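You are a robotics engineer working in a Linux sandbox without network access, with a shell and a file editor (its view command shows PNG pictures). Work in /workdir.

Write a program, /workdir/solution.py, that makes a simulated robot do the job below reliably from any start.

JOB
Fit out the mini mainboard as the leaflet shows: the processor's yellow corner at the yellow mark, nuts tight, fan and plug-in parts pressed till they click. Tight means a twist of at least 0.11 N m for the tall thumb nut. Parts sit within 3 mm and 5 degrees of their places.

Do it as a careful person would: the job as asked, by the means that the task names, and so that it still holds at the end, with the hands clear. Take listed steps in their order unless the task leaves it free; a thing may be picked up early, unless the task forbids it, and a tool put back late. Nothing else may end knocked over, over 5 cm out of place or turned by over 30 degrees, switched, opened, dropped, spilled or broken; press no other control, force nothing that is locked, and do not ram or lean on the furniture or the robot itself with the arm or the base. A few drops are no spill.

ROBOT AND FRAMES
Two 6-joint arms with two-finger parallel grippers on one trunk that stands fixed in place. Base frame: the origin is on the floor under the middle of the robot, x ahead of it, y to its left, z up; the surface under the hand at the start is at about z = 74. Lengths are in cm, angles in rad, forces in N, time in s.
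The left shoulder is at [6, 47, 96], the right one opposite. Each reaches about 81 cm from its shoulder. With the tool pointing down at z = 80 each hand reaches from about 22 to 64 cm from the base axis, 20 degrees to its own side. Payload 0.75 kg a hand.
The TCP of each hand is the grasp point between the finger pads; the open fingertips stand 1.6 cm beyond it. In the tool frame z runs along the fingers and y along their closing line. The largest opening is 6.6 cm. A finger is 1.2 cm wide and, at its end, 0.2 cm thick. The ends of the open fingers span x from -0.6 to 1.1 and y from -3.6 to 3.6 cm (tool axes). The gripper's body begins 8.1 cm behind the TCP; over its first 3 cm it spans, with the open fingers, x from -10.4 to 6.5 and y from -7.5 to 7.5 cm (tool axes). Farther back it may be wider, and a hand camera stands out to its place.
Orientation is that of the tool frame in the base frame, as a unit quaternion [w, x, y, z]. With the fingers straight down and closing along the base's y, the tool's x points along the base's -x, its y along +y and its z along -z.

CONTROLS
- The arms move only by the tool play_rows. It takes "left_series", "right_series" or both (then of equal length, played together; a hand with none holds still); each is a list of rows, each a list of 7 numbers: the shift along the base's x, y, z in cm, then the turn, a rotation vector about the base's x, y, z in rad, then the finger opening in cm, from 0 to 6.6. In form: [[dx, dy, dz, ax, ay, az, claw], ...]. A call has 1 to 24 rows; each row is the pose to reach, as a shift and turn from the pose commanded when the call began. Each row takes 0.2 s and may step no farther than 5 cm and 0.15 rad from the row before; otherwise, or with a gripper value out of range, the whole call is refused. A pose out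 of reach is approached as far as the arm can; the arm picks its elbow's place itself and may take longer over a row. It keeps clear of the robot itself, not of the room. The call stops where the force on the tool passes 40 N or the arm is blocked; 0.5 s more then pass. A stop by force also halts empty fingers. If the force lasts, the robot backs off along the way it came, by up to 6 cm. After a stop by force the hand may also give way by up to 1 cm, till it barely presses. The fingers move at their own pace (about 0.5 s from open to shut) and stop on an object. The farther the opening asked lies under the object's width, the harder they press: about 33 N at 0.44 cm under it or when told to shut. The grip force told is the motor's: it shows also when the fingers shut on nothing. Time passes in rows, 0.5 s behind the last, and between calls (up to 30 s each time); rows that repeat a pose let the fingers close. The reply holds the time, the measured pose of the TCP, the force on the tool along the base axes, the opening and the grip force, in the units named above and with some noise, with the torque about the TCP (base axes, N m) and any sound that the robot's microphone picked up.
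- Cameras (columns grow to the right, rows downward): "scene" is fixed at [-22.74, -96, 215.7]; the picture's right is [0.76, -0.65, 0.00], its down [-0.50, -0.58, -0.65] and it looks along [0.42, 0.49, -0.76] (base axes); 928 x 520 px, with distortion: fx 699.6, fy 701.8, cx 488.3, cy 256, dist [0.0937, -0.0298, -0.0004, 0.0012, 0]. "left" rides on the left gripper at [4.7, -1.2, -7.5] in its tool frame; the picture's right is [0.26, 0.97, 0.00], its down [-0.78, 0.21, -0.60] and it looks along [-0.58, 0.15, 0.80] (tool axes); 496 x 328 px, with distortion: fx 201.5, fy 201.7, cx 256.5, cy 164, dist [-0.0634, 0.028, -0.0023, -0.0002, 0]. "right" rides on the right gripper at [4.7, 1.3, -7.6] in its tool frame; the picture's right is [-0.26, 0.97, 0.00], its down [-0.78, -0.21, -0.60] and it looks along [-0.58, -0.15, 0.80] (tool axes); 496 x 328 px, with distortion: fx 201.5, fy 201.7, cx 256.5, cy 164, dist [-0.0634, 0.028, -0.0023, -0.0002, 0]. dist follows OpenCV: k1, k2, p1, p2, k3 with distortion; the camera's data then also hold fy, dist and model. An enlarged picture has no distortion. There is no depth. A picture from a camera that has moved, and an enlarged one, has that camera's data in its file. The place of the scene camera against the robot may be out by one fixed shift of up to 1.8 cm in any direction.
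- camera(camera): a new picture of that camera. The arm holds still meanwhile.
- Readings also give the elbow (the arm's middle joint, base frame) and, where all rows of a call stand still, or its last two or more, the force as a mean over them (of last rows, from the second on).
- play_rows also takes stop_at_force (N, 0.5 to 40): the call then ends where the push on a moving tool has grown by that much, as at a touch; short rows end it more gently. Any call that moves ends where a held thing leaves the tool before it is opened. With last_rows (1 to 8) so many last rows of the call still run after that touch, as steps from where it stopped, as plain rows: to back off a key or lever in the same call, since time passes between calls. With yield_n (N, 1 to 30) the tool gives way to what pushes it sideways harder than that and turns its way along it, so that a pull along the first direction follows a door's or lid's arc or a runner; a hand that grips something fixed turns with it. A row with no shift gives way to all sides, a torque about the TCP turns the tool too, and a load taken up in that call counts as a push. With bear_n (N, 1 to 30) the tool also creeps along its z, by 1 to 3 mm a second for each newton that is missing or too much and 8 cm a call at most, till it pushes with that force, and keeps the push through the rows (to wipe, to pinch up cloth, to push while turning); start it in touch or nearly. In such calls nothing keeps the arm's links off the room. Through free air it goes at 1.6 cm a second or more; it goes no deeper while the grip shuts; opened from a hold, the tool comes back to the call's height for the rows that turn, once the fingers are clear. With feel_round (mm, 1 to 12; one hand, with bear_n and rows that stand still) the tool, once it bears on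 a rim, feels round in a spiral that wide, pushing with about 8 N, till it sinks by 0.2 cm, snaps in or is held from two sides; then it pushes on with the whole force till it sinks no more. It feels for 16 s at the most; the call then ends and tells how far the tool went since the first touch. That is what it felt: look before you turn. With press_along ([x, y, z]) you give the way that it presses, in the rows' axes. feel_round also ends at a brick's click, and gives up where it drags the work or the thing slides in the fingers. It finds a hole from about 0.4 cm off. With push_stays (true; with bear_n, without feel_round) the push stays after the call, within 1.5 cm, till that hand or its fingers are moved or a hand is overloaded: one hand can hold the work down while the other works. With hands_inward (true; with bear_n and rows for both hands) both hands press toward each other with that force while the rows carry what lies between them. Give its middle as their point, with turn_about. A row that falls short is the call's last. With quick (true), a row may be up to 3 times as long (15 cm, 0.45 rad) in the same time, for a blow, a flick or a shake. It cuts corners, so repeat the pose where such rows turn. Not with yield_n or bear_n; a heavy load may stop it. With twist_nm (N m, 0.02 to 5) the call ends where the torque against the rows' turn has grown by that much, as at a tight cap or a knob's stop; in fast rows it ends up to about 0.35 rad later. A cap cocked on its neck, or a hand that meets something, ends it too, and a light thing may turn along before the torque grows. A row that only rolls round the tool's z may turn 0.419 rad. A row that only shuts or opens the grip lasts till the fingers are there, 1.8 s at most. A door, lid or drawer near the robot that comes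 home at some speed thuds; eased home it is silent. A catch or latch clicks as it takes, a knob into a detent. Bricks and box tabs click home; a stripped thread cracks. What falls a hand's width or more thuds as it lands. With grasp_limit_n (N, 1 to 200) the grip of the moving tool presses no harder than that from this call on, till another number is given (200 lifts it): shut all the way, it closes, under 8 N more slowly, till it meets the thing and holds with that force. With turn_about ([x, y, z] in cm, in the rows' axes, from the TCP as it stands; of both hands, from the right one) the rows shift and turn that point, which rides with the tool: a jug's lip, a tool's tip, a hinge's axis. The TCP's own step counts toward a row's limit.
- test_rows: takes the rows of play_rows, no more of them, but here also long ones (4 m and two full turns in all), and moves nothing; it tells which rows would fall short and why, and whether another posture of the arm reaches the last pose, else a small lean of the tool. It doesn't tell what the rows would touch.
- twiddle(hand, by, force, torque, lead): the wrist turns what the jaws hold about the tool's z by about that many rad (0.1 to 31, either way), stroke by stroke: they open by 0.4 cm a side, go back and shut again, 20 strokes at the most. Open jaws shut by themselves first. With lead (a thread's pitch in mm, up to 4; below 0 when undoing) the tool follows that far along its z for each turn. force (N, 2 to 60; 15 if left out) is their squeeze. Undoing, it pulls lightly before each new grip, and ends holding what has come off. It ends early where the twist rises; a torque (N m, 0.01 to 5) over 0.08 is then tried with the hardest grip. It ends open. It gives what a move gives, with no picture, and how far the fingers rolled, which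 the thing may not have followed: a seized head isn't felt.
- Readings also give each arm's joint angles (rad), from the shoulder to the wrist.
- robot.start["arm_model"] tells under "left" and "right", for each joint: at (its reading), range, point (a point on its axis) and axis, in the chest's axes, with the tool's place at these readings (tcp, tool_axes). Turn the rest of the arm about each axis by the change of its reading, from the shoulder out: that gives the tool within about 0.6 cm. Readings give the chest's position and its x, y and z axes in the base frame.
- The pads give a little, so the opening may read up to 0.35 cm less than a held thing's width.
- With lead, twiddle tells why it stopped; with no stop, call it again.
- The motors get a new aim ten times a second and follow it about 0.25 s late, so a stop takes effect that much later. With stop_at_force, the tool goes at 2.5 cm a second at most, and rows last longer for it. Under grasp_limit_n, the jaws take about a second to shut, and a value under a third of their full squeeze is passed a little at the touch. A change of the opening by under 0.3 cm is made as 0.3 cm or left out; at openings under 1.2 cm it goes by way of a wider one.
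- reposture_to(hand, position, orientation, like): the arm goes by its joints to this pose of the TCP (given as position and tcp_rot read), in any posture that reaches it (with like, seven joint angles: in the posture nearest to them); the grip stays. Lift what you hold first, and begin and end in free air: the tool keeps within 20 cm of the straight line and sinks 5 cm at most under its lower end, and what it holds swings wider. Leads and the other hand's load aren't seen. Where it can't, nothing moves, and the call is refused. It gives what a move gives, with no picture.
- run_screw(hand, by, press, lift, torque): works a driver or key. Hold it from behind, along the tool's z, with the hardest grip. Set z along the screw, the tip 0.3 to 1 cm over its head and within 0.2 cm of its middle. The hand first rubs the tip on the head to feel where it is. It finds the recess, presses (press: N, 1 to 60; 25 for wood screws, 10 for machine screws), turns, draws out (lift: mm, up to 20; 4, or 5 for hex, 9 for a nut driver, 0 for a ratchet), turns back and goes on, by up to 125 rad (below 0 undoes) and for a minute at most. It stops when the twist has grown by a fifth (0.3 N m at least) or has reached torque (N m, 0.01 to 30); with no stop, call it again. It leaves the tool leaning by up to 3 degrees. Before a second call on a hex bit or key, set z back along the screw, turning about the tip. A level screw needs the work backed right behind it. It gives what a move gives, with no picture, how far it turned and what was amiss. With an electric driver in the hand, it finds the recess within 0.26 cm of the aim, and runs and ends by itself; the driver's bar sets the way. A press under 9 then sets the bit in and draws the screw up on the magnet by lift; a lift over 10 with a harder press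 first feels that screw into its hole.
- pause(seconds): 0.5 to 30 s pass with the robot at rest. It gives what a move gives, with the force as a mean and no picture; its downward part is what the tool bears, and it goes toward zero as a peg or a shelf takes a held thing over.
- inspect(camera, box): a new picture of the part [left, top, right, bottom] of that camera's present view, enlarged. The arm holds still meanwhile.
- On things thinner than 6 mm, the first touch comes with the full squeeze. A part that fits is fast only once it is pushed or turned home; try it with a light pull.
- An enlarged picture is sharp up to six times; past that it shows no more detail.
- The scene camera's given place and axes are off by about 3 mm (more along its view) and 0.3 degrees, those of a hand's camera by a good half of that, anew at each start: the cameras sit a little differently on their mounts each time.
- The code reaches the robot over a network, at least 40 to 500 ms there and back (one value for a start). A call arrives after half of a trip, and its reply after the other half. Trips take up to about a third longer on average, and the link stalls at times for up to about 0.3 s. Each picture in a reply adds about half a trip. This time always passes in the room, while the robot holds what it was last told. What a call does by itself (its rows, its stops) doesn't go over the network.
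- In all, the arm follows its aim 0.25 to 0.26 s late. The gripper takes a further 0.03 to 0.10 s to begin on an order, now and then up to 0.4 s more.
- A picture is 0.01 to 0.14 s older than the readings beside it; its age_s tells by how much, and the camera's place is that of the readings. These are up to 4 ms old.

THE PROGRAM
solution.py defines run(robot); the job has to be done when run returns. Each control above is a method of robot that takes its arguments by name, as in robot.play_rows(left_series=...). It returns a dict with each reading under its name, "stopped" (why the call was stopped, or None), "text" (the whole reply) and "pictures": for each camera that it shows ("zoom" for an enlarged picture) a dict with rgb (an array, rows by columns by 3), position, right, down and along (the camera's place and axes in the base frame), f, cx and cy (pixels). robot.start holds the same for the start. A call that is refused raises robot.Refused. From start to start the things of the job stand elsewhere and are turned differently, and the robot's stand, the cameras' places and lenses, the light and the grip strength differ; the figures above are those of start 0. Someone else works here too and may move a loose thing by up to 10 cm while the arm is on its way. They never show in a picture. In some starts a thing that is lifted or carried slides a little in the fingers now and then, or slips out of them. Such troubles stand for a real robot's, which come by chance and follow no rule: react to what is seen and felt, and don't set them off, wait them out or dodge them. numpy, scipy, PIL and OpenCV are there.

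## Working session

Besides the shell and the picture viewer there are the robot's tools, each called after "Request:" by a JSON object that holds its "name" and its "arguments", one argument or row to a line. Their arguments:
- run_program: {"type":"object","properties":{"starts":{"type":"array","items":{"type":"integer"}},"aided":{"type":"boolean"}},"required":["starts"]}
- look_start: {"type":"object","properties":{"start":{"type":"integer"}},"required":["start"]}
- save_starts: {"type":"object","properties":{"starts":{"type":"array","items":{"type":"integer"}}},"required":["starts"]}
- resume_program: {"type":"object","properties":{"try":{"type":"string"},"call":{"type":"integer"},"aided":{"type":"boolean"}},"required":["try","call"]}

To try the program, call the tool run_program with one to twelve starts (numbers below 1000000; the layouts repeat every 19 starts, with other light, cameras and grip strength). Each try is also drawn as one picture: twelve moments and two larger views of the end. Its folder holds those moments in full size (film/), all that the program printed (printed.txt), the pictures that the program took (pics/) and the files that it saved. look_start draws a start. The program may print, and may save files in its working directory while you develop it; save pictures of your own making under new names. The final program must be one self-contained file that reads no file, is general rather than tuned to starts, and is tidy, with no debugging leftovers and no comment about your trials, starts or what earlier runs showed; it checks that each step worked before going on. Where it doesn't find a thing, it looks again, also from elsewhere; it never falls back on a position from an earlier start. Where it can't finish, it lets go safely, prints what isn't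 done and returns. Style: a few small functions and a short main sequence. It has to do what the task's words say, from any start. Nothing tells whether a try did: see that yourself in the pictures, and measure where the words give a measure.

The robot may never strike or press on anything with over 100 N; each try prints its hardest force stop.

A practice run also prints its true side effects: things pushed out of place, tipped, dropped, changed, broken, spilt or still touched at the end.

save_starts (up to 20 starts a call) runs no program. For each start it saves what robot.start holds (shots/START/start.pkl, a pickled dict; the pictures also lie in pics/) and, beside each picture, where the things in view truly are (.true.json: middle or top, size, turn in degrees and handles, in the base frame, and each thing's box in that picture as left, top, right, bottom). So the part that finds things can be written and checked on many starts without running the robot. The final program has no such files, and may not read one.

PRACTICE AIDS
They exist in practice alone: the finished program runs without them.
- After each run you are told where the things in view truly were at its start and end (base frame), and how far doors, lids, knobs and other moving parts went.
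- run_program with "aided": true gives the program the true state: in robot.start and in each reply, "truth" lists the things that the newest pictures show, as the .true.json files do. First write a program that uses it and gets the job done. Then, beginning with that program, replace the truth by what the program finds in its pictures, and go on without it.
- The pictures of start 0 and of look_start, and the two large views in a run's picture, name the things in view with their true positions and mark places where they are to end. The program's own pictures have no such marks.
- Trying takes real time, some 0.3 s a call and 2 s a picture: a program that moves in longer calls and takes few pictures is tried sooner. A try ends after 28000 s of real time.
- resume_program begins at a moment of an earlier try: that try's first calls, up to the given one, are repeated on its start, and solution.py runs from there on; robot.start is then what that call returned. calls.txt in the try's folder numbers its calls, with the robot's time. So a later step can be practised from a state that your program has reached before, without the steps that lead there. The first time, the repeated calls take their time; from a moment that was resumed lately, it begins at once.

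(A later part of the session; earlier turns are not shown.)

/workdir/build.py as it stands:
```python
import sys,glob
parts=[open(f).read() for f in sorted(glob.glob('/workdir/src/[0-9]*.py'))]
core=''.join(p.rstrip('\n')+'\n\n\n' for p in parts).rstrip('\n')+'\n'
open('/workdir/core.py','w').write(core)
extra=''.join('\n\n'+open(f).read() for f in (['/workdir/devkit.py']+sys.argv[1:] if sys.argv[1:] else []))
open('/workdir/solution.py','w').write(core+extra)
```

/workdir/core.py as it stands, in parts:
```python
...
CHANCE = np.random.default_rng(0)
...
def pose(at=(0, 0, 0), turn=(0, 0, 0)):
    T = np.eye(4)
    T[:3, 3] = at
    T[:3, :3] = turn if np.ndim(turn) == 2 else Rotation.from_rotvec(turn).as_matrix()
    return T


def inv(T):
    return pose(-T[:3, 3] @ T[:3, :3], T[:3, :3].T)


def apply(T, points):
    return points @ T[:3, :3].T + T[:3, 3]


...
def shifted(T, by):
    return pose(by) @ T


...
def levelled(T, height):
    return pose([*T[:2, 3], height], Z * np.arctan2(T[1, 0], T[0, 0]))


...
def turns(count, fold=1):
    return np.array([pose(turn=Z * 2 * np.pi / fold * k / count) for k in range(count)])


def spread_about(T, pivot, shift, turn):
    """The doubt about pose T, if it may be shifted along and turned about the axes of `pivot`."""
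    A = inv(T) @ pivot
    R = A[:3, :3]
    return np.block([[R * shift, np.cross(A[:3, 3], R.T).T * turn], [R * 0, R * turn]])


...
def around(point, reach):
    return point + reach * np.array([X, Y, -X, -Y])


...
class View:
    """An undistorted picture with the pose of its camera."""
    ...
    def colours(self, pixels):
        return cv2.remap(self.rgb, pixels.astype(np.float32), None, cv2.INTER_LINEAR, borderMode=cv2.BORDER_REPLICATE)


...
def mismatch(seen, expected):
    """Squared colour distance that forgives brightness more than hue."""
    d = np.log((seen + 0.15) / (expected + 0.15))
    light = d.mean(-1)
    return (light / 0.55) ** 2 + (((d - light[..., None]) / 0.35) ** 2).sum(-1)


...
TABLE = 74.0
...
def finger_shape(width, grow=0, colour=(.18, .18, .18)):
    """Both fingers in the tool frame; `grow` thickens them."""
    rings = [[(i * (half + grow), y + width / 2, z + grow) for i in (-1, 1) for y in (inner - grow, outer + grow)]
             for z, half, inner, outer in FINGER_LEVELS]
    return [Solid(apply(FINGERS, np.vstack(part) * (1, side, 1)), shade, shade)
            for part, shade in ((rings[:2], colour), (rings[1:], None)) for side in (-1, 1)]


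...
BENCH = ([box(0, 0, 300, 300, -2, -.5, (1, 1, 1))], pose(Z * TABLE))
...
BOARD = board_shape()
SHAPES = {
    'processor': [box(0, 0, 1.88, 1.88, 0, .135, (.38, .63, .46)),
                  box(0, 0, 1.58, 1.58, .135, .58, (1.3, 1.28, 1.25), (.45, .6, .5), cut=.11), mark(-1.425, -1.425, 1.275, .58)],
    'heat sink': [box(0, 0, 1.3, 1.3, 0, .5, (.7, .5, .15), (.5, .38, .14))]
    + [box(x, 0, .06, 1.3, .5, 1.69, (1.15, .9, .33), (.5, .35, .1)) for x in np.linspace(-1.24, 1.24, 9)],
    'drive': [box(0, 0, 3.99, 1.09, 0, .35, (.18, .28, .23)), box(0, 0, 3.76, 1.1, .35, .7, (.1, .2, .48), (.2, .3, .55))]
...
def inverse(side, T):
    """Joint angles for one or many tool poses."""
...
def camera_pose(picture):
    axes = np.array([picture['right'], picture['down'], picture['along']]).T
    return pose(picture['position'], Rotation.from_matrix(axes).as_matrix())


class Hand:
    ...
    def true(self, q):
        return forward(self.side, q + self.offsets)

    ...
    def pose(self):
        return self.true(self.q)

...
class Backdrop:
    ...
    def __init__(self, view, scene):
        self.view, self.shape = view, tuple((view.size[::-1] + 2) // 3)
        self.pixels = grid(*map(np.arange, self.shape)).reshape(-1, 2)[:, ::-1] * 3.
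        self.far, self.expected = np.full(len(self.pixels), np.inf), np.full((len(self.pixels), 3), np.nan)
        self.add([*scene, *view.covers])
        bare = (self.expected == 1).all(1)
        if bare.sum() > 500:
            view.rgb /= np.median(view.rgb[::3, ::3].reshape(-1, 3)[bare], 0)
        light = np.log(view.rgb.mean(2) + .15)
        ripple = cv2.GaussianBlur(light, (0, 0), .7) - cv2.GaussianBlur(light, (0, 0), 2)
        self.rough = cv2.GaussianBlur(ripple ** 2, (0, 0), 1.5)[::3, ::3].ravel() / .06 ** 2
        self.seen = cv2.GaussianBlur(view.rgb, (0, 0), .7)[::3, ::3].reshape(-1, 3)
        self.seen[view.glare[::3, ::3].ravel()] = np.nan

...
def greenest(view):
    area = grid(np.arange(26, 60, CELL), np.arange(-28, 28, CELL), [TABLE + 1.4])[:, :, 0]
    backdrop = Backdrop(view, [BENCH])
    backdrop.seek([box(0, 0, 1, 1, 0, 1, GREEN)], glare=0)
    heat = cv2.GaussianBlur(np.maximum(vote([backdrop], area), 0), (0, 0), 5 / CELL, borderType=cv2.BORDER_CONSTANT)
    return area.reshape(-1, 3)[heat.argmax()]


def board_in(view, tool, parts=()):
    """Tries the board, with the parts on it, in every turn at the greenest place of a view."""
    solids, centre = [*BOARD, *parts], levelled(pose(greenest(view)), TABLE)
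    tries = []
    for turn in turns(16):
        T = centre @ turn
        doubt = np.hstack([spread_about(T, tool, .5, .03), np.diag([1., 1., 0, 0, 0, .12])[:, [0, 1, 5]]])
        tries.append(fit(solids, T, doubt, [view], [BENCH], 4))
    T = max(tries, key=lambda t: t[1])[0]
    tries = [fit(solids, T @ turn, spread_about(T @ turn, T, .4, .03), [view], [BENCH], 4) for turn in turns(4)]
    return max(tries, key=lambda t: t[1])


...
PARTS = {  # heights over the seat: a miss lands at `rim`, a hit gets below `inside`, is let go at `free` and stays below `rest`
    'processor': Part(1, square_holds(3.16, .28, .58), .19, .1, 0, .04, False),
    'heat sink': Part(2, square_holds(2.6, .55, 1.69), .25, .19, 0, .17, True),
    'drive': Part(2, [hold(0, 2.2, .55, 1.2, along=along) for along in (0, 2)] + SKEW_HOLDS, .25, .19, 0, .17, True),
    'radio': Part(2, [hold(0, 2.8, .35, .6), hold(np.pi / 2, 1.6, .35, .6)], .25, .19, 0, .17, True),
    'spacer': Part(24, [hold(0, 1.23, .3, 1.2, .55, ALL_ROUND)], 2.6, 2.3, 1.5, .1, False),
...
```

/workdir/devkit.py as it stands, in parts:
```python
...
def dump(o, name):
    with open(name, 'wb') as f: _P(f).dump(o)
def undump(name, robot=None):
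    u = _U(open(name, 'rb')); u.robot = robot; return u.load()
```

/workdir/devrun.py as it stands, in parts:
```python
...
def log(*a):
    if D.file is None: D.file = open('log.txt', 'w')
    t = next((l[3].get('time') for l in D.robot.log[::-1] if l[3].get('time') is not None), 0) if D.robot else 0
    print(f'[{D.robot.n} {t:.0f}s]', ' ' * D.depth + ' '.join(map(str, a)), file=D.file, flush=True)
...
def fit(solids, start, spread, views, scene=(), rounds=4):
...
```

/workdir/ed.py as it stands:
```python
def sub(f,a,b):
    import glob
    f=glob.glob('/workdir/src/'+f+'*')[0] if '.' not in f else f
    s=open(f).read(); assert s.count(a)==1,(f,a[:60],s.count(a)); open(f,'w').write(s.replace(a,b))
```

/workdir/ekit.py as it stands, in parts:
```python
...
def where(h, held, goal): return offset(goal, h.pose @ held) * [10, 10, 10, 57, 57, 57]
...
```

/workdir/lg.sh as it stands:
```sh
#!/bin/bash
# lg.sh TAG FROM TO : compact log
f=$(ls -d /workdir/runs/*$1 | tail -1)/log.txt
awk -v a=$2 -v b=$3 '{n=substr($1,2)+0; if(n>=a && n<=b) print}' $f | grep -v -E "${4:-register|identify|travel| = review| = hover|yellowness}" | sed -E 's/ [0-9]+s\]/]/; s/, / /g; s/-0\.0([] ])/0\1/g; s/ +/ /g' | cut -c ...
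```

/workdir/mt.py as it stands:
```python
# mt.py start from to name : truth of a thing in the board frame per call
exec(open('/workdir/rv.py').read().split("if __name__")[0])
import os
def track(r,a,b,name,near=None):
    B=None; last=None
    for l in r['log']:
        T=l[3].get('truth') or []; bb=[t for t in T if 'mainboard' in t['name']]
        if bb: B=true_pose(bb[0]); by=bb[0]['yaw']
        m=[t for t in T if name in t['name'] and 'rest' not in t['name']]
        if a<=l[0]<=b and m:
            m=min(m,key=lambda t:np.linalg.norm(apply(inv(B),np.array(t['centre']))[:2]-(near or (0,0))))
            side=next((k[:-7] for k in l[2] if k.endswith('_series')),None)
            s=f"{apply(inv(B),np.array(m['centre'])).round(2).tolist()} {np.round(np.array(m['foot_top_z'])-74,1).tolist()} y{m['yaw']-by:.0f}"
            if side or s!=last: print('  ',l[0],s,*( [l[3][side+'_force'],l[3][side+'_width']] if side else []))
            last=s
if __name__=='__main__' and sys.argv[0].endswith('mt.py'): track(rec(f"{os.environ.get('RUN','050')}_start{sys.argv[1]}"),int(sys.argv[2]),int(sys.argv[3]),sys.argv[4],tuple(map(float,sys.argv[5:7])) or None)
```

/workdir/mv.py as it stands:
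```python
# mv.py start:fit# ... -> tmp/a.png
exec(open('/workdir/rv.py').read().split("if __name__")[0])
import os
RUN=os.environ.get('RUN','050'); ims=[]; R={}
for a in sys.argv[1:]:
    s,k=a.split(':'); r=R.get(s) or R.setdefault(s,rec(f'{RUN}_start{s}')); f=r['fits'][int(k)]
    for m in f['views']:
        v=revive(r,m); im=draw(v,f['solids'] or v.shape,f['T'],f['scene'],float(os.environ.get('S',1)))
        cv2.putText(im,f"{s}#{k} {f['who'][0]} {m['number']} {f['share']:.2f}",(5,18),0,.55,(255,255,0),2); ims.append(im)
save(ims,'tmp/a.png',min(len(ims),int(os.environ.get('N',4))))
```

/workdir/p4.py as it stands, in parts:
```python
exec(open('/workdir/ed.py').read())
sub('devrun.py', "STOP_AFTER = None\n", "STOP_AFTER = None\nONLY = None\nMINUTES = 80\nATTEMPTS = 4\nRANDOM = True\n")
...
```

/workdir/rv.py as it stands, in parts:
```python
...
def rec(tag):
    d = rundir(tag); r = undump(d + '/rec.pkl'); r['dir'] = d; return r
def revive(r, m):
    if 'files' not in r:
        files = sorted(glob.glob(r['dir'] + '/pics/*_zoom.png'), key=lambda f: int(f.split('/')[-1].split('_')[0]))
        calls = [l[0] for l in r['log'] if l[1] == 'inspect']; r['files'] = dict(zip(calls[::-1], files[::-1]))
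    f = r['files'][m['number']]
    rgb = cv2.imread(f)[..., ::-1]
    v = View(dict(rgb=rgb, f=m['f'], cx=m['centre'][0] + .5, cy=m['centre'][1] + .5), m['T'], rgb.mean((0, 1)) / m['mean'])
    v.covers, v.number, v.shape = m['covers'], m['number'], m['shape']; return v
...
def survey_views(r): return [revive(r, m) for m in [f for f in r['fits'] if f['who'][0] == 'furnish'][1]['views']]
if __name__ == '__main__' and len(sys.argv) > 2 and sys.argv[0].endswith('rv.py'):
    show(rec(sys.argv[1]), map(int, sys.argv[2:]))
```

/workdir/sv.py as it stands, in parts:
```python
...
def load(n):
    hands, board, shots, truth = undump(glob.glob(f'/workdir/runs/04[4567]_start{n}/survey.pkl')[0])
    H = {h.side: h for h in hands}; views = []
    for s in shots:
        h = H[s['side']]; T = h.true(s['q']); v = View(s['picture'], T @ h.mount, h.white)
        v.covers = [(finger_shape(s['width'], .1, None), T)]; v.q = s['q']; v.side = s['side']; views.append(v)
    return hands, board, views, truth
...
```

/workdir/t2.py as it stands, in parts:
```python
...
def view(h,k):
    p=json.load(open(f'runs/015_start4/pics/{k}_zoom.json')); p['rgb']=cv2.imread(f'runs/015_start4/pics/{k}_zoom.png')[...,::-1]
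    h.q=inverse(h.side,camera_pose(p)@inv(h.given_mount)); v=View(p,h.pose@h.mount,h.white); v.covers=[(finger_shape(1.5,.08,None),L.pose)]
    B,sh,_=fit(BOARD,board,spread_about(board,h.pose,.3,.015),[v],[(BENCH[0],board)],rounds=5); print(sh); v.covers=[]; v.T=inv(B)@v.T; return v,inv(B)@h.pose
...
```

View /workdir/tmp/a.png

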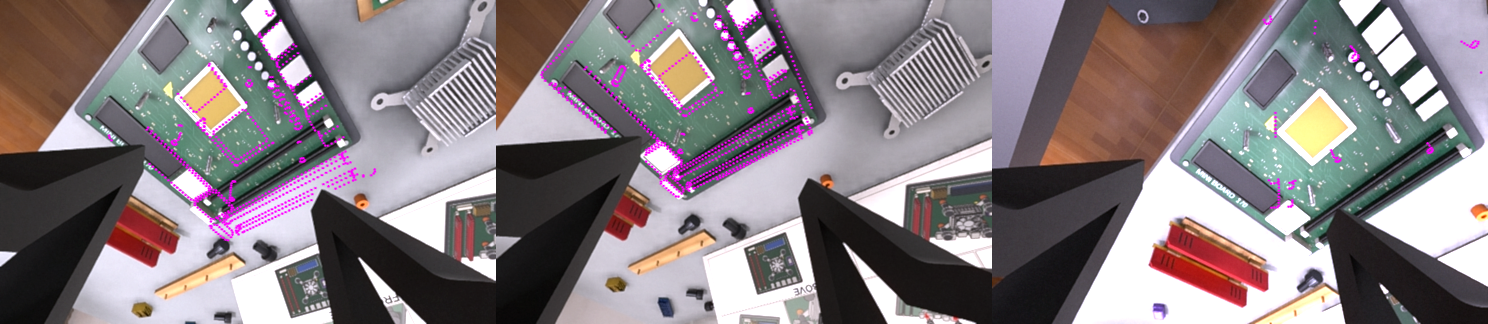

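```bash
cd /workdir; cat > p5.py <<'E'
exec(open('/workdir/ed.py').read())
sub('5', '''        bare = (self.expected == 1).all(1)
        if bare.sum() > 500:
            view.rgb /= np.median(view.rgb[::3, ::3].reshape(-1, 3)[bare], 0)
''', '''        colours = view.rgb[::3, ::3].reshape(-1, 3)
        bare = (self.expected == 1).all(1) & (mismatch(colours, np.ones(3)) < .8)
        if bare.sum() > 500:
            view.rgb /= np.median(colours[bare], 0)
''')
sub('6', '''    """Tries the board, with the parts on it, in every turn at the greenest place of a view."""
    solids, centre = [*BOARD, *parts], levelled(pose(greenest(view)), TABLE)
    tries = []
    for turn in turns(16):
        T = centre @ turn
        doubt = np.hstack([spread_about(T, tool, .5, .03), np.diag([1., 1., 0, 0, 0, .12])[:, [0, 1, 5]]])
        tries.append(fit(solids, T, doubt, [view], [BENCH], 4))
    T = max(tries, key=lambda t: t[1])[0]
    tries = [fit(solids, T @ turn, spread_about(T @ turn, T, .4, .03), [view], [BENCH], 4) for turn in turns(4)]
    return max(tries, key=lambda t: t[1])
''', '''    """Tries the board, with the parts on it, in every turn at the greenest place of a view, and then about the best try."""
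    def attempt(T):
        doubt = np.hstack([spread_about(T, tool, .8, .03), np.diag([1., 1., 0, 0, 0, .12])[:, [0, 1, 5]]])
        return fit([*BOARD, *parts], T, doubt, [view], [BENCH], 5)

    centre, tries = levelled(pose(greenest(view)), TABLE), []
    for again in range(4):
        tries += [attempt(shifted(centre, CHANCE.normal(size=3) * (2, 2, 1) * bool(again)) @ turn) for turn in turns(16)]
        for _ in range(2):
            T = max(tries, key=lambda t: t[1])[0]
            tries += [attempt(T @ move) for move in (*turns(4), *map(pose, around(0, 2)))]
        if max(share for _, share in tries) > .7:
            break
    return max(tries, key=lambda t: t[1])
''')
E
python3 p5.py; python3 build.py devrun.py; cat > t64.py <<'E'
exec(open('/workdir/rv.py').read().split("if __name__")[0])
import time,re
ims=[]
for s in sys.argv[1:]:
    r=rec('050_start'+s); d=r['dir']
    files=sorted(glob.glob(d+'/pics/*_zoom.json'),key=lambda f:int(f.split('/')[-1].split('_')[0])); calls=[l for l in r['log'] if l[1]=='inspect']
    F=dict(zip([c[0] for c in calls][::-1],files[::-1])); side={c[0]:c[2]['camera'] for c in calls}
    ns=[14,18,22] if s=='64' else [int(m) for m in re.findall(r'\[(\d+) \d+s\] +locate_board',open(d+'/log.txt').read())]
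    for n in ns:
        hand=r['world'].hands[side[n]=='right']
        p=dict(json.load(open(F[n])),rgb=cv2.imread(F[n][:-4]+'png')[...,::-1]); v=View(p,camera_pose(p),hand.white)
        tool=v.T@inv(hand.given_mount)
        if n>100: tool=hand.true(inverse(hand.side,tool))
        v.T=tool@hand.mount; v.covers=[(finger_shape(6.6,.08,None),tool)]
        t=time.time(); T,sh=board_in(v,tool); print(s,n,T[:3,3].round(1),np.degrees(np.arctan2(T[1,0],T[0,0])).round(),round(sh,2),round(time.time()-t),flush=True)
E
(python3 t64.py 64 59 62 65 67 > tmp/o1 & python3 t64.py 69 71 72 77 > tmp/o2; wait); cat tmp/o1 tmp/o2 | tr '\n' ';'
```

```text
64 14 [34.9  4.9 74.2] 1.0 0.92 13;64 18 [34.9  4.9 74.1] 1.0 0.92 15;64 22 [34.7  4.9 74.1] 1.0 0.89 14;59 14 [52.8  6.1 73.8] -96.0 0.95 11;59 46 [52.5  5.9 74. ] -92.0 0.94 9;62 14 [48.5 -1.7 74. ] -90.0 0.9 11;62 42 [49.2 -2.1 74.1] -91.0 0.9 6;62 2099 [46.2  1.1 70.1] -153.0 0.75 17;62 2115 [47.1 -1.4 74. ] -83.0 0.44 44;65 14 [46.2 -0.2 74.3] -96.0 0.84 11;65 42 [46.2  1.8 74.5] -93.0 0.88 10;67 14 [ 35.  -12.6  74.5] -98.0 0.89 13;67 42 [ 35.2 -11.9  73.5] -89.0 0.9 10;69 14 [ 44.8 -10.4  73.7] -86.0 0.89 13;69 42 [ 44.1 -11.4  73.7] -90.0 0.89 7;69 1023 [ 44.8 -12.   73.9] -88.0 0.6 40;69 1760 [ 42.1 -11.3  70. ] -160.0 0.68 46;69 2212 [ 43.9 -13.   74. ] -91.0 0.43 52;69 2237 [ 43.9 -13.   74. ] -91.0 0.44 37;69 2296 [ 43.9 -13.   74. ] -92.0 0.43 22;71 14 [42.9 -0.1 74.2] -99.0 0.89 5;71 42 [43.4  0.2 73.8] -94.0 0.91 6;72 14 [53.2  0.2 74.2] -89.0 0.86 4;72 42 [54.6  0.8 73.9] -91.0 0.89 5;72 741 [52.6 -0.2 74. ] -94.0 0.76 6;72 858 [52.1 -1.1 74. ] -99.0 0.72 5;77 14 [43.   8.3 73.4] -0.0 0.88 5;77 42 [42.5  8.  74. ] 4.0 0.84 7;
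```

```bash
cd /workdir; cat > p5.py <<'E'
exec(open('/workdir/ed.py').read())
sub('6', "return fit([*BOARD, *parts], T, doubt, [view], [BENCH], 5)", "return fit([*BOARD, *parts], T, doubt, [view], [(BENCH[0], pose(Z * (TABLE - 6)))], 5)")
E
python3 p5.py; f(){ grep -B1 "$2 wasn't seen" runs/050_start$1/log.txt | grep -o 'fit#[0-9]*' | sed -n "$3p" | cut -c5-; }; S=.9 N=4 python3 mv.py 60:$(f 60 drive 1) 65:$(f 65 spacer 1) 69:$(f 69 spacer 1) 63:$(f 63 radio 1) 67:$(f 67 memory 1) 77:$(f 77 memory 1) 62:$(f 62 memory 1)
```

```text
(no output)
```

View /workdir/tmp/a.png

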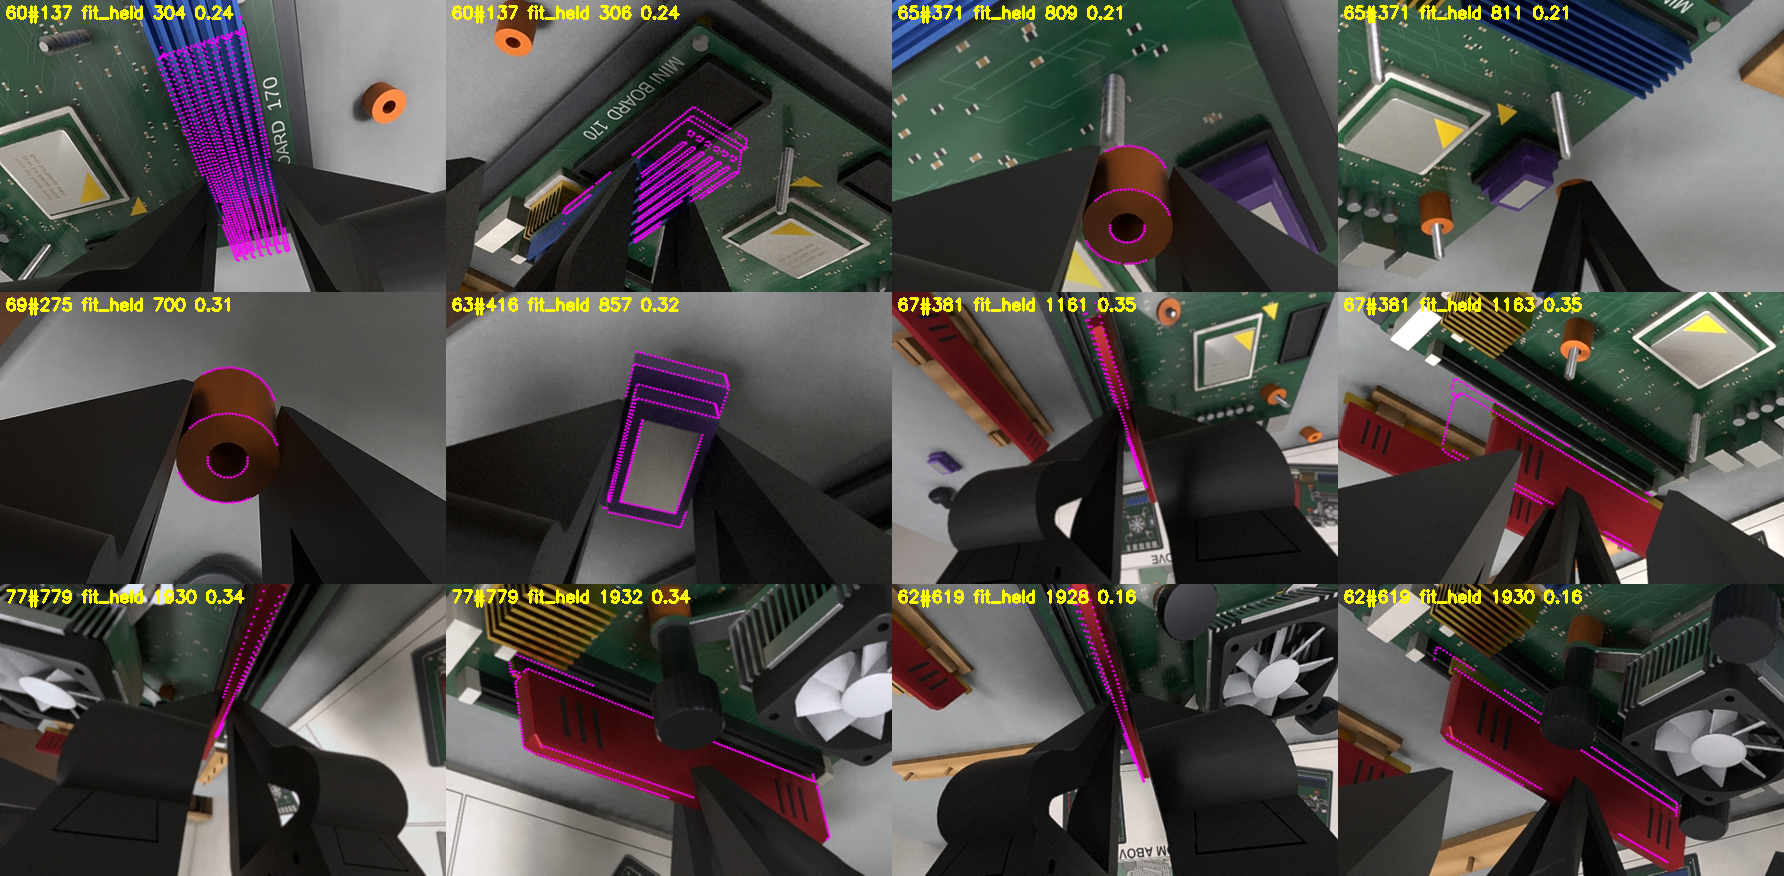

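```bash
cd /workdir; ./lg.sh 050_start60 255 306 'register|identify|travel| = review|yellowness|push|grip' | cut -c1-140 | tail -32; ./lg.sh 050_start67 1125 1163 'register|identify|travel| = review|yellowness|push|grip' | cut -c1-140 | tail -18
```

```text
[268] fit#117 inspect heat sink [266 268] share 0.82 moved [0.0 0 0.06] [0.1 -0.1 -0.2]
[268] misplacement <31.92 -3.97 75.48 y-84 t0> <31.92 -3.97 75.63 y-84 t0> -> (0.002 0.149)
[268] = inspect 0.144
[268] = insert 0.144
[268] click_in heat sink
[268] best_press heat sink -> (right <-0.26 0.00 3.35 y-0 t4>)
[272] settle right <31.88 -3.70 79.54 y-84 t4> 0.080 -> [-0.006 0.075 -0.035]
[275] ** heard: snap
[278] inspect right heat sink 0
[282] fit#123 inspect heat sink [280 282] share 0.90 moved [-0.01 0 0.02] [0.2 -0.1 -0.3]
[282] misplacement <31.91 -3.97 75.51 y-84 t0> <31.91 -3.98 75.54 y-84 t0> -> (0.004 0.030)
[282] = inspect 0.024
[282] ====== fit_part drive cpu 112 01:26:42
[282] fetch drive
[282] hover drive
[285] review right drive
[286] fit#125 fit_loose radio [286] share 0.96 moved [-0.13 0.15 -0.03] [-0.1 0 1.2]
[286] fit#126 fit_loose radio [286] share 0.96 moved [0 0.0 0.0] [-0.1 0 0.1]
[286] fit#127 review drive [286] share 0.86 moved [-0.32 0.27 0.01] [0 0.0 -0.3]
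[287] fit#128 fit_loose drive [286 287] share 0.88 moved [0.15 0.0 0.18] [0.0 -0.2 0]
[287] fit#129 fit_loose drive [286 287] share 0.89 moved [0.03 -0.01 0.04] [0.0 -0.3 0.0]
[287] = hover (right drive <0.26 -0.00 2.21 y180 t4> ())
[292] settle right <28.34 -37.44 78.02 y173 t4> 0.200 -> [0.014 0.082 0.127]
[293] fit#130 fit_loose drive [287 293] share 0.86 moved [-0.01 0.02 0.01] [-0.1 -0.3 -0.1]
[293] fit#131 fit_loose drive [287 293] share 0.86 moved [0.0 0 0.03] [-0.1 -0.5 0]
[296] settle right <28.33 -37.42 76.24 y173 t4> 0.090 -> [0.062 -0.006 -0.033]
[298] = fetch right
[298] put right -> (True <31.26 2.19 75.50 y96 t0>)
[298] insert right drive <31.26 2.19 75.50 y96 t0>
[306] fit#137 fit_held drive [304 306] share 0.24 moved [0.05 -0.43 -0.01] [0.0 1.4 -0.4]
[306] !! insert Setback the drive wasn't seen in the fingers
[306] withdraw 
[1131] fit#367 fit_loose memory [1131] share 1.00 moved [0 0.03 0.0] [0.0 0.0 -0.2]
[1131] fit#368 fit_loose memory [1131] share 1.00 moved [0.0 0.0 0] [0.0 0 0.0]
[1131] fit#369 fit_loose memory rack [1131] share 0.76 moved [0.02 0.09 -0.05] [0 0 0.4]
[1131] fit#370 fit_loose memory rack [1131] share 0.78 moved [-0.01 0.01 0] [0 0 0.1]
[1131] fit#371 review memory [1131] share 0.91 moved [0.0 0.05 0.0] [0.0 0.0 0.1]
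[1132] fit#372 fit_loose memory [1131 1132] share 0.90 moved [0.0 0.0 0.0] [0.0 0.0 0.0]
[1132] fit#373 fit_loose memory [1131 1132] share 0.90 moved [0 0 0.0] [0.0 0.0 0.0]
[1132] = hover (right memory <-0.00 -0.26 3.56 y90 t4> ())
[1143] settle right <32.41 -30.81 80.66 y180 t4> 0.200 -> [-0.081 -0.189 0.377]
[1144] fit#374 fit_loose memory [1132 1144] share 0.71 moved [0.0 0 0.0] [0.0 0 0.0]
[1144] fit#375 fit_loose memory [1132 1144] share 0.70 moved [0.0 0 0] [0.0 0 0]
[1153] settle right <32.41 -30.81 78.16 y180 t4> 0.090 -> [0.055 -0.039 0.362]
[1155] = fetch right
[1155] put right -> (True <36.03 -16.68 75.50 y88 t0>)
[1155] insert right memory <36.03 -16.68 75.50 y88 t0>
[1163] fit#381 fit_held memory [1161 1163] share 0.35 moved [-0.01 0.02 -0.01] [0.2 0.3 0.3]
[1163] !! insert Setback the memory wasn't seen in the fingers
[1163] withdraw 
```

```bash
cd /workdir; cat > q3.py <<'E'
exec(open('/workdir/rv.py').read().split("if __name__")[0])
import os
s,a,b,name,side=sys.argv[1:6]; r=rec(os.environ.get('RUN','050')+'_start'+s); hand=r['world'].hands[side=='right']; P=None
for l in r['log']:
    d=l[3]
    if side+'_position' in d:
        w,x,y,z=d[side+'_tcp_rot']; P=hand.true(inverse(side,pose(d[side+'_position'],Rotation.from_quat([x,y,z,w]).as_matrix()))); W=d[side+'_width']
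    m=[t for t in d.get('truth') or [] if name in t['name']]
    if int(a)<=l[0]<=int(b) and m:
        m=min(m,key=lambda t:np.linalg.norm(t['centre']-P[:3,3])); print(l[0],l[1][:4],m['centre'],m['yaw'],m['foot_top_z'],'in tool',apply(inv(P),np.array(m['centre'])).round(1),W)
E
python3 q3.py 60 293 306 drive right; python3 q3.py 67 1144 1163 memory right
```

```text
293 insp [28.2, -37.5, 74.6] -7.0 [74.0, 75.2] in tool [ 0.4 -0.2  3.5] 3.1
294 play [25.1, -37.1, 74.6] -7.0 [74.0, 75.2] in tool [ 3.3 -0.   1.5] 3.1
295 play [25.1, -37.1, 74.6] -7.0 [74.0, 75.2] in tool [ 3.7 -0.3  2.3] 3.1
296 play [25.1, -37.1, 74.6] -7.0 [74.0, 75.2] in tool [ 3.4 -0.1  1.4] 3.1
297 play [25.1, -37.1, 74.6] -7.0 [74.0, 75.2] in tool [ 3.4 -0.1  1.3] 2.09
298 play [25.3, -37.1, 78.6] -7.0 [78.0, 79.3] in tool [ 3.3 -0.2  1.4] 2.09
299 play [31.0, -1.0, 82.4] 96.0 [81.7, 83.0] in tool [3.6 0.4 1.3] 2.09
300 play [31.0, -1.0, 82.4] 96.0 [81.8, 83.0] in tool [3.6 0.5 1.3] 2.09
301 insp [31.0, -1.0, 82.4] 96.0 [81.8, 83.0] in tool [3.6 0.5 1.3] 2.09
302 play [31.1, -0.9, 77.8] 96.0 [77.1, 78.4] in tool [3.6 0.5 1.3] 2.09
303 insp [31.1, -0.9, 77.8] 96.0 [77.1, 78.4] in tool [3.6 0.5 1.3] 2.09
304 insp [31.1, -0.9, 77.8] 96.0 [77.1, 78.4] in tool [3.6 0.5 1.3] 2.09
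305 insp [31.1, -0.9, 77.8] 96.0 [77.1, 78.4] in tool [3.6 0.5 1.3] 2.09
306 insp [31.1, -0.9, 77.8] 96.0 [77.1, 78.5] in tool [3.6 0.5 1.3] 2.09
1144 insp [33.5, -31.2, 76.2] -91.0 [74.6, 77.9] in tool [-0.9 -0.2  4.9] 1.62
1145 play [33.5, -31.2, 76.2] -91.0 [74.6, 77.9] in tool [-1.1 -0.2  2.5] 1.62
1146 play [33.5, -31.2, 76.2] -91.0 [74.6, 77.9] in tool [-0.8 -0.4  3.5] 1.62
1147 play [33.5, -31.2, 76.2] -91.0 [74.6, 77.9] in tool [-1.  -0.3  2.6] 1.62
1148 play [33.5, -31.2, 76.2] -91.0 [74.6, 77.9] in tool [-0.9 -0.5  3.3] 1.62
1149 play [33.5, -31.2, 76.2] -91.0 [74.6, 77.9] in tool [-1.  -0.4  2.5] 1.62
1150 play [33.5, -31.2, 76.2] -91.0 [74.6, 77.9] in tool [-0.9 -0.3  3.2] 1.62
1151 play [33.5, -31.2, 76.2] -91.0 [74.6, 77.9] in tool [-0.9 -0.4  2.6] 1.62
1152 play [33.5, -31.2, 76.2] -91.0 [74.6, 77.9] in tool [-0.9 -0.3  3.3] 1.62
1153 play [33.5, -31.2, 76.2] -91.0 [74.6, 77.9] in tool [-0.9 -0.3  2.4] 1.62
1154 play [33.5, -31.2, 76.2] -91.0 [74.6, 77.9] in tool [-0.9 -0.3  2.4] 0.58
1155 play [33.7, -31.2, 80.6] -91.0 [79.0, 82.3] in tool [-0.9 -0.3  2.4] 0.58
1156 play [37.3, -17.2, 84.7] -93.0 [83.0, 86.4] in tool [-1.  -0.4  2.3] 0.58
1157 play [37.3, -17.3, 84.6] -93.0 [82.9, 86.3] in tool [-1.1 -0.4  2.4] 0.58
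1158 insp [37.3, -17.3, 84.6] -93.0 [82.9, 86.3] in tool [-1.1 -0.4  2.4] 0.58
1159 play [37.5, -17.2, 80.0] -93.0 [78.3, 81.6] in tool [-1.  -0.4  2.3] 0.58
1160 insp [37.5, -17.2, 80.0] -93.0 [78.3, 81.6] in tool [-1.  -0.4  2.3] 0.58
1161 insp [37.5, -17.3, 79.9] -93.0 [78.3, 81.6] in tool [-1.  -0.5  2.4] 0.58
1162 insp [37.5, -17.3, 79.9] -93.0 [78.3, 81.6] in tool [-1.  -0.5  2.4] 0.58
1163 insp [37.5, -17.3, 79.9] -93.0 [78.2, 81.6] in tool [-1.  -0.5  2.4] 0.58
```

```bash
cd /workdir; ./lg.sh 050_start59 366 420 'identify|travel| = review|yellowness|push|grip|settle' | cut -c1-150 | tail -32;  python3 mt.py 59 375 420 drive | awk 'NR%4==0' | cut -c1-90
```

```text
[368] peck left <46.52 10.15 75.51 y87 t0> 0.034 -> [0.065 -0.029 0.309]
[373] peck left <46.56 10.14 75.51 y87 t0> 0.089 -> [0.223 -0.17 0.285]
[375] fit#149 register board [375] share 0.87 moved [0.02 -0.02 0.01] [-0.1 0.2 0]
[376] fit#150 register board [375 376] share 0.86 moved [0 0 0] [0.0 0.0 0.0]
[377] fit#151 register board [377] share 0.87 moved [-0.03 0.07 -0.03] [-0.1 0 0.1]
[378] fit#152 register board [377 378] share 0.85 moved [0.0 0.0 0.0] [0 0.0 0.0]
[378] fit#153 fit_held heat sink [376 378] share 0.35 moved [0.0 0.01 0.02] [-0.1 0.0 0.1]
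[378] !! insert Setback the heat sink wasn't seen in the fingers
[378] withdraw 
[384] put left -> (True <46.54 10.14 75.50 y87 t0>)
[384] insert left drive <46.54 10.14 75.50 y87 t0>
[387] fit#154 register board [387] share 0.91 moved [-0.01 0.01 0.02] [-0.1 0.1 0]
[389] fit#155 register board [389] share 0.87 moved [0 -0.02 0.0] [-0.1 0.1 0.0]
[390] fit#156 register board [389 390] share 0.86 moved [0.0 0 0] [0 0.0 0.0]
[391] fit#157 register board [391] share 0.88 moved [-0.03 0.05 -0.08] [-0.1 0 0.1]
[392] fit#158 register board [391 392] share 0.86 moved [-0.01 0 0.01] [0 0.1 0.0]
[392] fit#159 fit_held heat sink [390 392] share 0.43 moved [0.0 0.02 0.02] [-0.1 -0.1 0.1]
[399] peck left <46.53 10.14 75.52 y87 t0> 0.215 -> [0.005 0.054 0.277]
[404] peck left <46.52 10.14 75.52 y87 t0> 0.135 -> [-0.017 -0.037 0.287]
[407] peck left <46.52 10.17 75.52 y87 t0> 0.013 -> [-0.067 -0.081 0.264]
[409] fit#160 register board [409] share 0.88 moved [0.01 -0.02 -0.01] [-0.1 0.2 0]
[410] fit#161 register board [409 410] share 0.87 moved [0.0 0 0] [0.0 0.0 0.0]
[411] fit#162 register board [411] share 0.86 moved [-0.05 0.08 -0.04] [-0.1 0.0 0.1]
[412] fit#163 register board [411 412] share 0.85 moved [0 0.0 0.01] [0 0.0 0.0]
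[412] fit#164 fit_held heat sink [410 412] share 0.41 moved [0 0.0 0.01] [0 0.0 0]
[414] peck left <46.54 10.12 75.52 y87 t0> 0.141 -> [0.099 -0.062 0.299]
[416] peck left <46.56 10.15 75.52 y87 t0> 0.201 -> [-0.01 0.104 0.3]
   381 [29.99, -4.74, 0.6] [0.0, 1.2] y91 [0.7, -0.8, -1.1] 2.47
   388 [29.99, -4.74, 0.6] [0.0, 1.2] y91 [0.4, -1.2, 1.3] 2.47
   396 [29.99, -4.74, 0.6] [0.0, 1.2] y91 [0.1, -0.1, 1.0] 2.47
   400 [29.99, -4.74, 0.6] [0.0, 1.2] y91 [3.2, -3.2, -2.2] 2.47
   404 [29.99, -4.74, 0.6] [0.0, 1.2] y91 [-5.8, 5.3, 4.3] 2.47
   408 [29.99, -4.74, 0.6] [0.0, 1.2] y91 [4.3, -3.6, -0.8] 2.47
   416 [29.99, -4.74, 0.6] [0.0, 1.2] y91 [-3.9, 4.2, 3.6] 2.47
   420 [29.99, -4.74, 0.6] [0.0, 1.2] y91 [-1.8, 1.8, 1.2] 2.47
```

```bash
cd /workdir; S=1 N=4 python3 mv.py 67:371 67:373 67:375 69:370 69:368 | tail -3; ./lg.sh 050_start69 893 897 'xxx' | cut -c1-140 | tail -8
```

```text
[896] fit#365 register board [896] share 0.00 moved [0.0 0.0 0.0] [0.0 0.0 0.0]
[896] fit#366 review cooler [896] share 0.15 moved [0.16 0.42 0.33] [0 0.0 3.1]
[897] fit#367 fit_loose cooler [896 897] share 0.46 moved [-0.06 -0.1 0.12] [-0.5 -0.3 -0.7]
[897] fit#368 fit_loose cooler [896 897] share 0.46 moved [0.14 0.17 0.01] [-0.3 0.1 1.7]
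[897] fit#369 fit_loose cooler [896 897] share 0.41 moved [0.11 0.11 -0.05] [0.1 0.2 1.0]
[897] fit#370 fit_loose cooler [896 897] share 0.41 moved [0 0 -0.02] [-0.2 0.3 0.1]
[897] !! review Setback the cooler isn't where it was seen
[897] withdraw 
```

View /workdir/tmp/a.png

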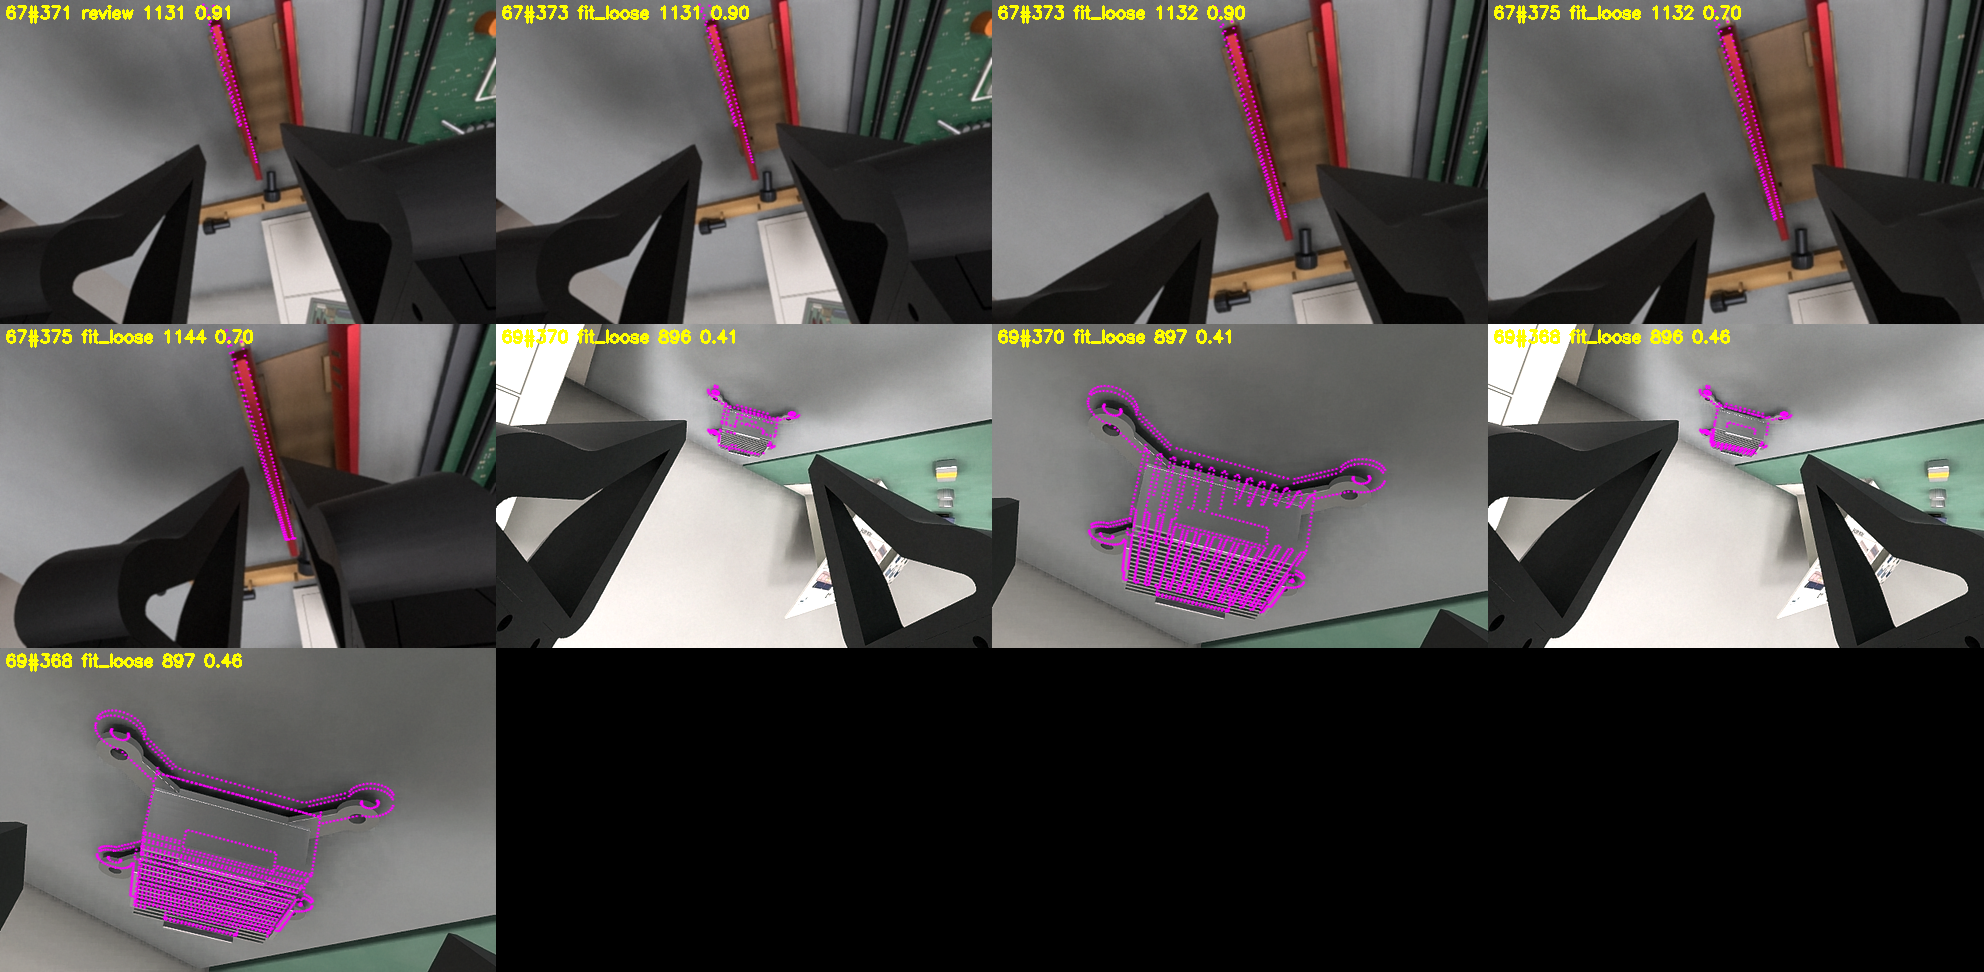

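```bash
cd /workdir; python3 build.py devrun.py; cat > t65.py <<'E'
exec(open('/workdir/rv.py').read().split("if __name__")[0])
import pickle, os, copy, collections
if not os.path.exists('tmp/set.pkl'):
    S=[]; rng=np.random.default_rng(0)
    for s in (59,60,62,63,65,66,67,69,71,72,77):
        r=rec(f'050_start{s}'); G=collections.defaultdict(list)
        for k,f in enumerate(r['fits']):
            if f['who'][0] in('fit_held','inspect','review') and f['kind'] in PARTS and f['share']>.18: G[f['kind'],f['who'][0]].append((k,f))
        for (kind,who),fs in G.items():
            k,f=fs[0]
            S.append(dict(s=s,k=k,kind=kind,who=who,start=f['start'],T=f['T'],spread=f['spread'],scene=f['scene'],share=f['share'],views=[(cv2.imencode('.png',np.clip(revive(r,m).rgb*150,0,255).astype('uint8'))[1],m) for m in f['views']]))
    dump(S,'tmp/set.pkl')
S=undump('tmp/set.pkl')
def views_of(f):
    V=[]
    for png,m in f['views']:
        v=View(dict(rgb=cv2.imdecode(png,1),f=m['f'],cx=m['centre'][0]+.5,cy=m['centre'][1]+.5),m['T']); v.covers=m['covers']; V.append(v)
    return V
def report(name,kinds,fn):
    for kind in kinds:
        row=[]
        for who in ('review','fit_held','inspect'):
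            fs=[f for f in S if f['kind']==kind and f['who']==who]
            if not fs: continue
            good=[fn(f,f['T'],views_of(f)) for f in fs]
            bad=[fn(f,shifted(f['T'],[1.3,-1.,0]),views_of(f)) for f in fs[:5]]
            row.append(f"{who[:6]} {np.min(good):.2f}/{np.percentile(good,25):.2f}/{np.median(good):.2f} bad {np.median(bad):.2f}/{np.max(bad):.2f}")
        print(name,kind[:6].ljust(6),' | '.join(row),flush=True)
def plain(f,T,V,solids=None): return fit(solids or SHAPES[f['kind']],T,np.array([.08,.08,.08,.01,.01,.01]),V,f['scene'],3)[1]
if __name__=='__main__' and sys.argv[1:]==['0']: report('base',PARTS,plain)
if __name__=='__main__' and sys.argv[1:]==['1']:
    def mismatch(seen, expected):
        d = np.log((seen + 0.15) / (expected + 0.15)); light = d.mean(-1)
        return (light / np.where(light<0,.9,0.55)) ** 2 + (((d - light[..., None]) / 0.35) ** 2).sum(-1)
    report('asym',PARTS,plain)
E
python3 t65.py; (python3 t65.py 0 > tmp/o1 & python3 t65.py 1 > tmp/o2; wait); cat tmp/o1 tmp/o2
```

```text
base proces review 0.79/0.91/0.95 bad 0.00/0.00 | fit_he 0.44/0.60/0.69 bad 0.06/0.08 | inspec 0.73/0.77/0.82 bad 0.10/0.11
base heat s review 0.29/0.69/0.81 bad 0.28/0.49 | fit_he 0.19/0.29/0.38 bad 0.16/0.22 | inspec 0.61/0.73/0.79 bad 0.20/0.22
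base drive  review 0.80/0.84/0.87 bad 0.27/0.49 | fit_he 0.24/0.53/0.57 bad 0.19/0.22 | inspec 0.74/0.80/0.81 bad 0.22/0.28
base radio  review 0.64/0.83/0.86 bad 0.00/0.13 | fit_he 0.54/0.60/0.69 bad 0.04/0.07 | inspec 0.78/0.86/0.93 bad 0.05/0.10
base spacer review 0.84/1.00/1.00 bad 0.00/0.00 | fit_he 0.31/0.54/0.58 bad 0.00/0.02 | inspec 0.67/0.90/0.96 bad 0.00/0.00
base cooler review 0.74/0.76/0.78 bad 0.38/0.40 | fit_he 0.56/0.60/0.61 bad 0.27/0.30 | inspec 0.62/0.62/0.62 bad 0.23/0.24
base nut    review 0.85/0.95/1.00 bad 0.05/0.10 | fit_he 0.54/0.76/0.79 bad 0.07/0.12 | inspec 0.61/0.66/0.69 bad 0.16/0.27
base fan    review 0.93/0.99/1.00 bad 0.05/0.23 | fit_he 0.74/0.82/0.84 bad 0.12/0.16 | inspec 0.86/0.91/0.93 bad 0.11/0.14
base memory review 0.70/0.85/0.91 bad 0.00/0.07 | fit_he 0.35/0.48/0.51 bad 0.00/0.02 | inspec 0.43/0.45/0.47 bad 0.08/0.17
asym proces review 0.89/0.94/0.97 bad 0.00/0.00 | fit_he 0.49/0.71/0.78 bad 0.09/0.09 | inspec 0.76/0.79/0.85 bad 0.10/0.11
asym heat s review 0.42/0.80/0.88 bad 0.32/0.52 | fit_he 0.42/0.51/0.56 bad 0.22/0.31 | inspec 0.80/0.85/0.86 bad 0.22/0.24
asym drive  review 0.84/0.86/0.88 bad 0.27/0.50 | fit_he 0.28/0.66/0.67 bad 0.22/0.26 | inspec 0.76/0.81/0.82 bad 0.23/0.28
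asym radio  review 0.78/0.83/0.87 bad 0.00/0.13 | fit_he 0.58/0.61/0.76 bad 0.07/0.10 | inspec 0.78/0.88/0.93 bad 0.05/0.11
asym spacer review 1.00/1.00/1.00 bad 0.00/0.00 | fit_he 0.54/0.82/0.86 bad 0.00/0.03 | inspec 0.89/0.96/0.99 bad 0.00/0.00
asym cooler review 0.76/0.76/0.78 bad 0.39/0.41 | fit_he 0.58/0.61/0.62 bad 0.32/0.33 | inspec 0.63/0.63/0.64 bad 0.25/0.26
asym nut    review 0.96/0.99/1.00 bad 0.05/0.10 | fit_he 0.59/0.77/0.80 bad 0.04/0.10 | inspec 0.69/0.74/0.76 bad 0.16/0.26
asym fan    review 0.98/0.99/1.00 bad 0.06/0.24 | fit_he 0.83/0.85/0.88 bad 0.17/0.18 | inspec 0.87/0.92/0.93 bad 0.12/0.17
asym memory review 0.74/0.86/0.91 bad 0.00/0.09 | fit_he 0.40/0.55/0.56 bad 0.00/0.02 | inspec 0.51/0.53/0.56 bad 0.09/0.18
```

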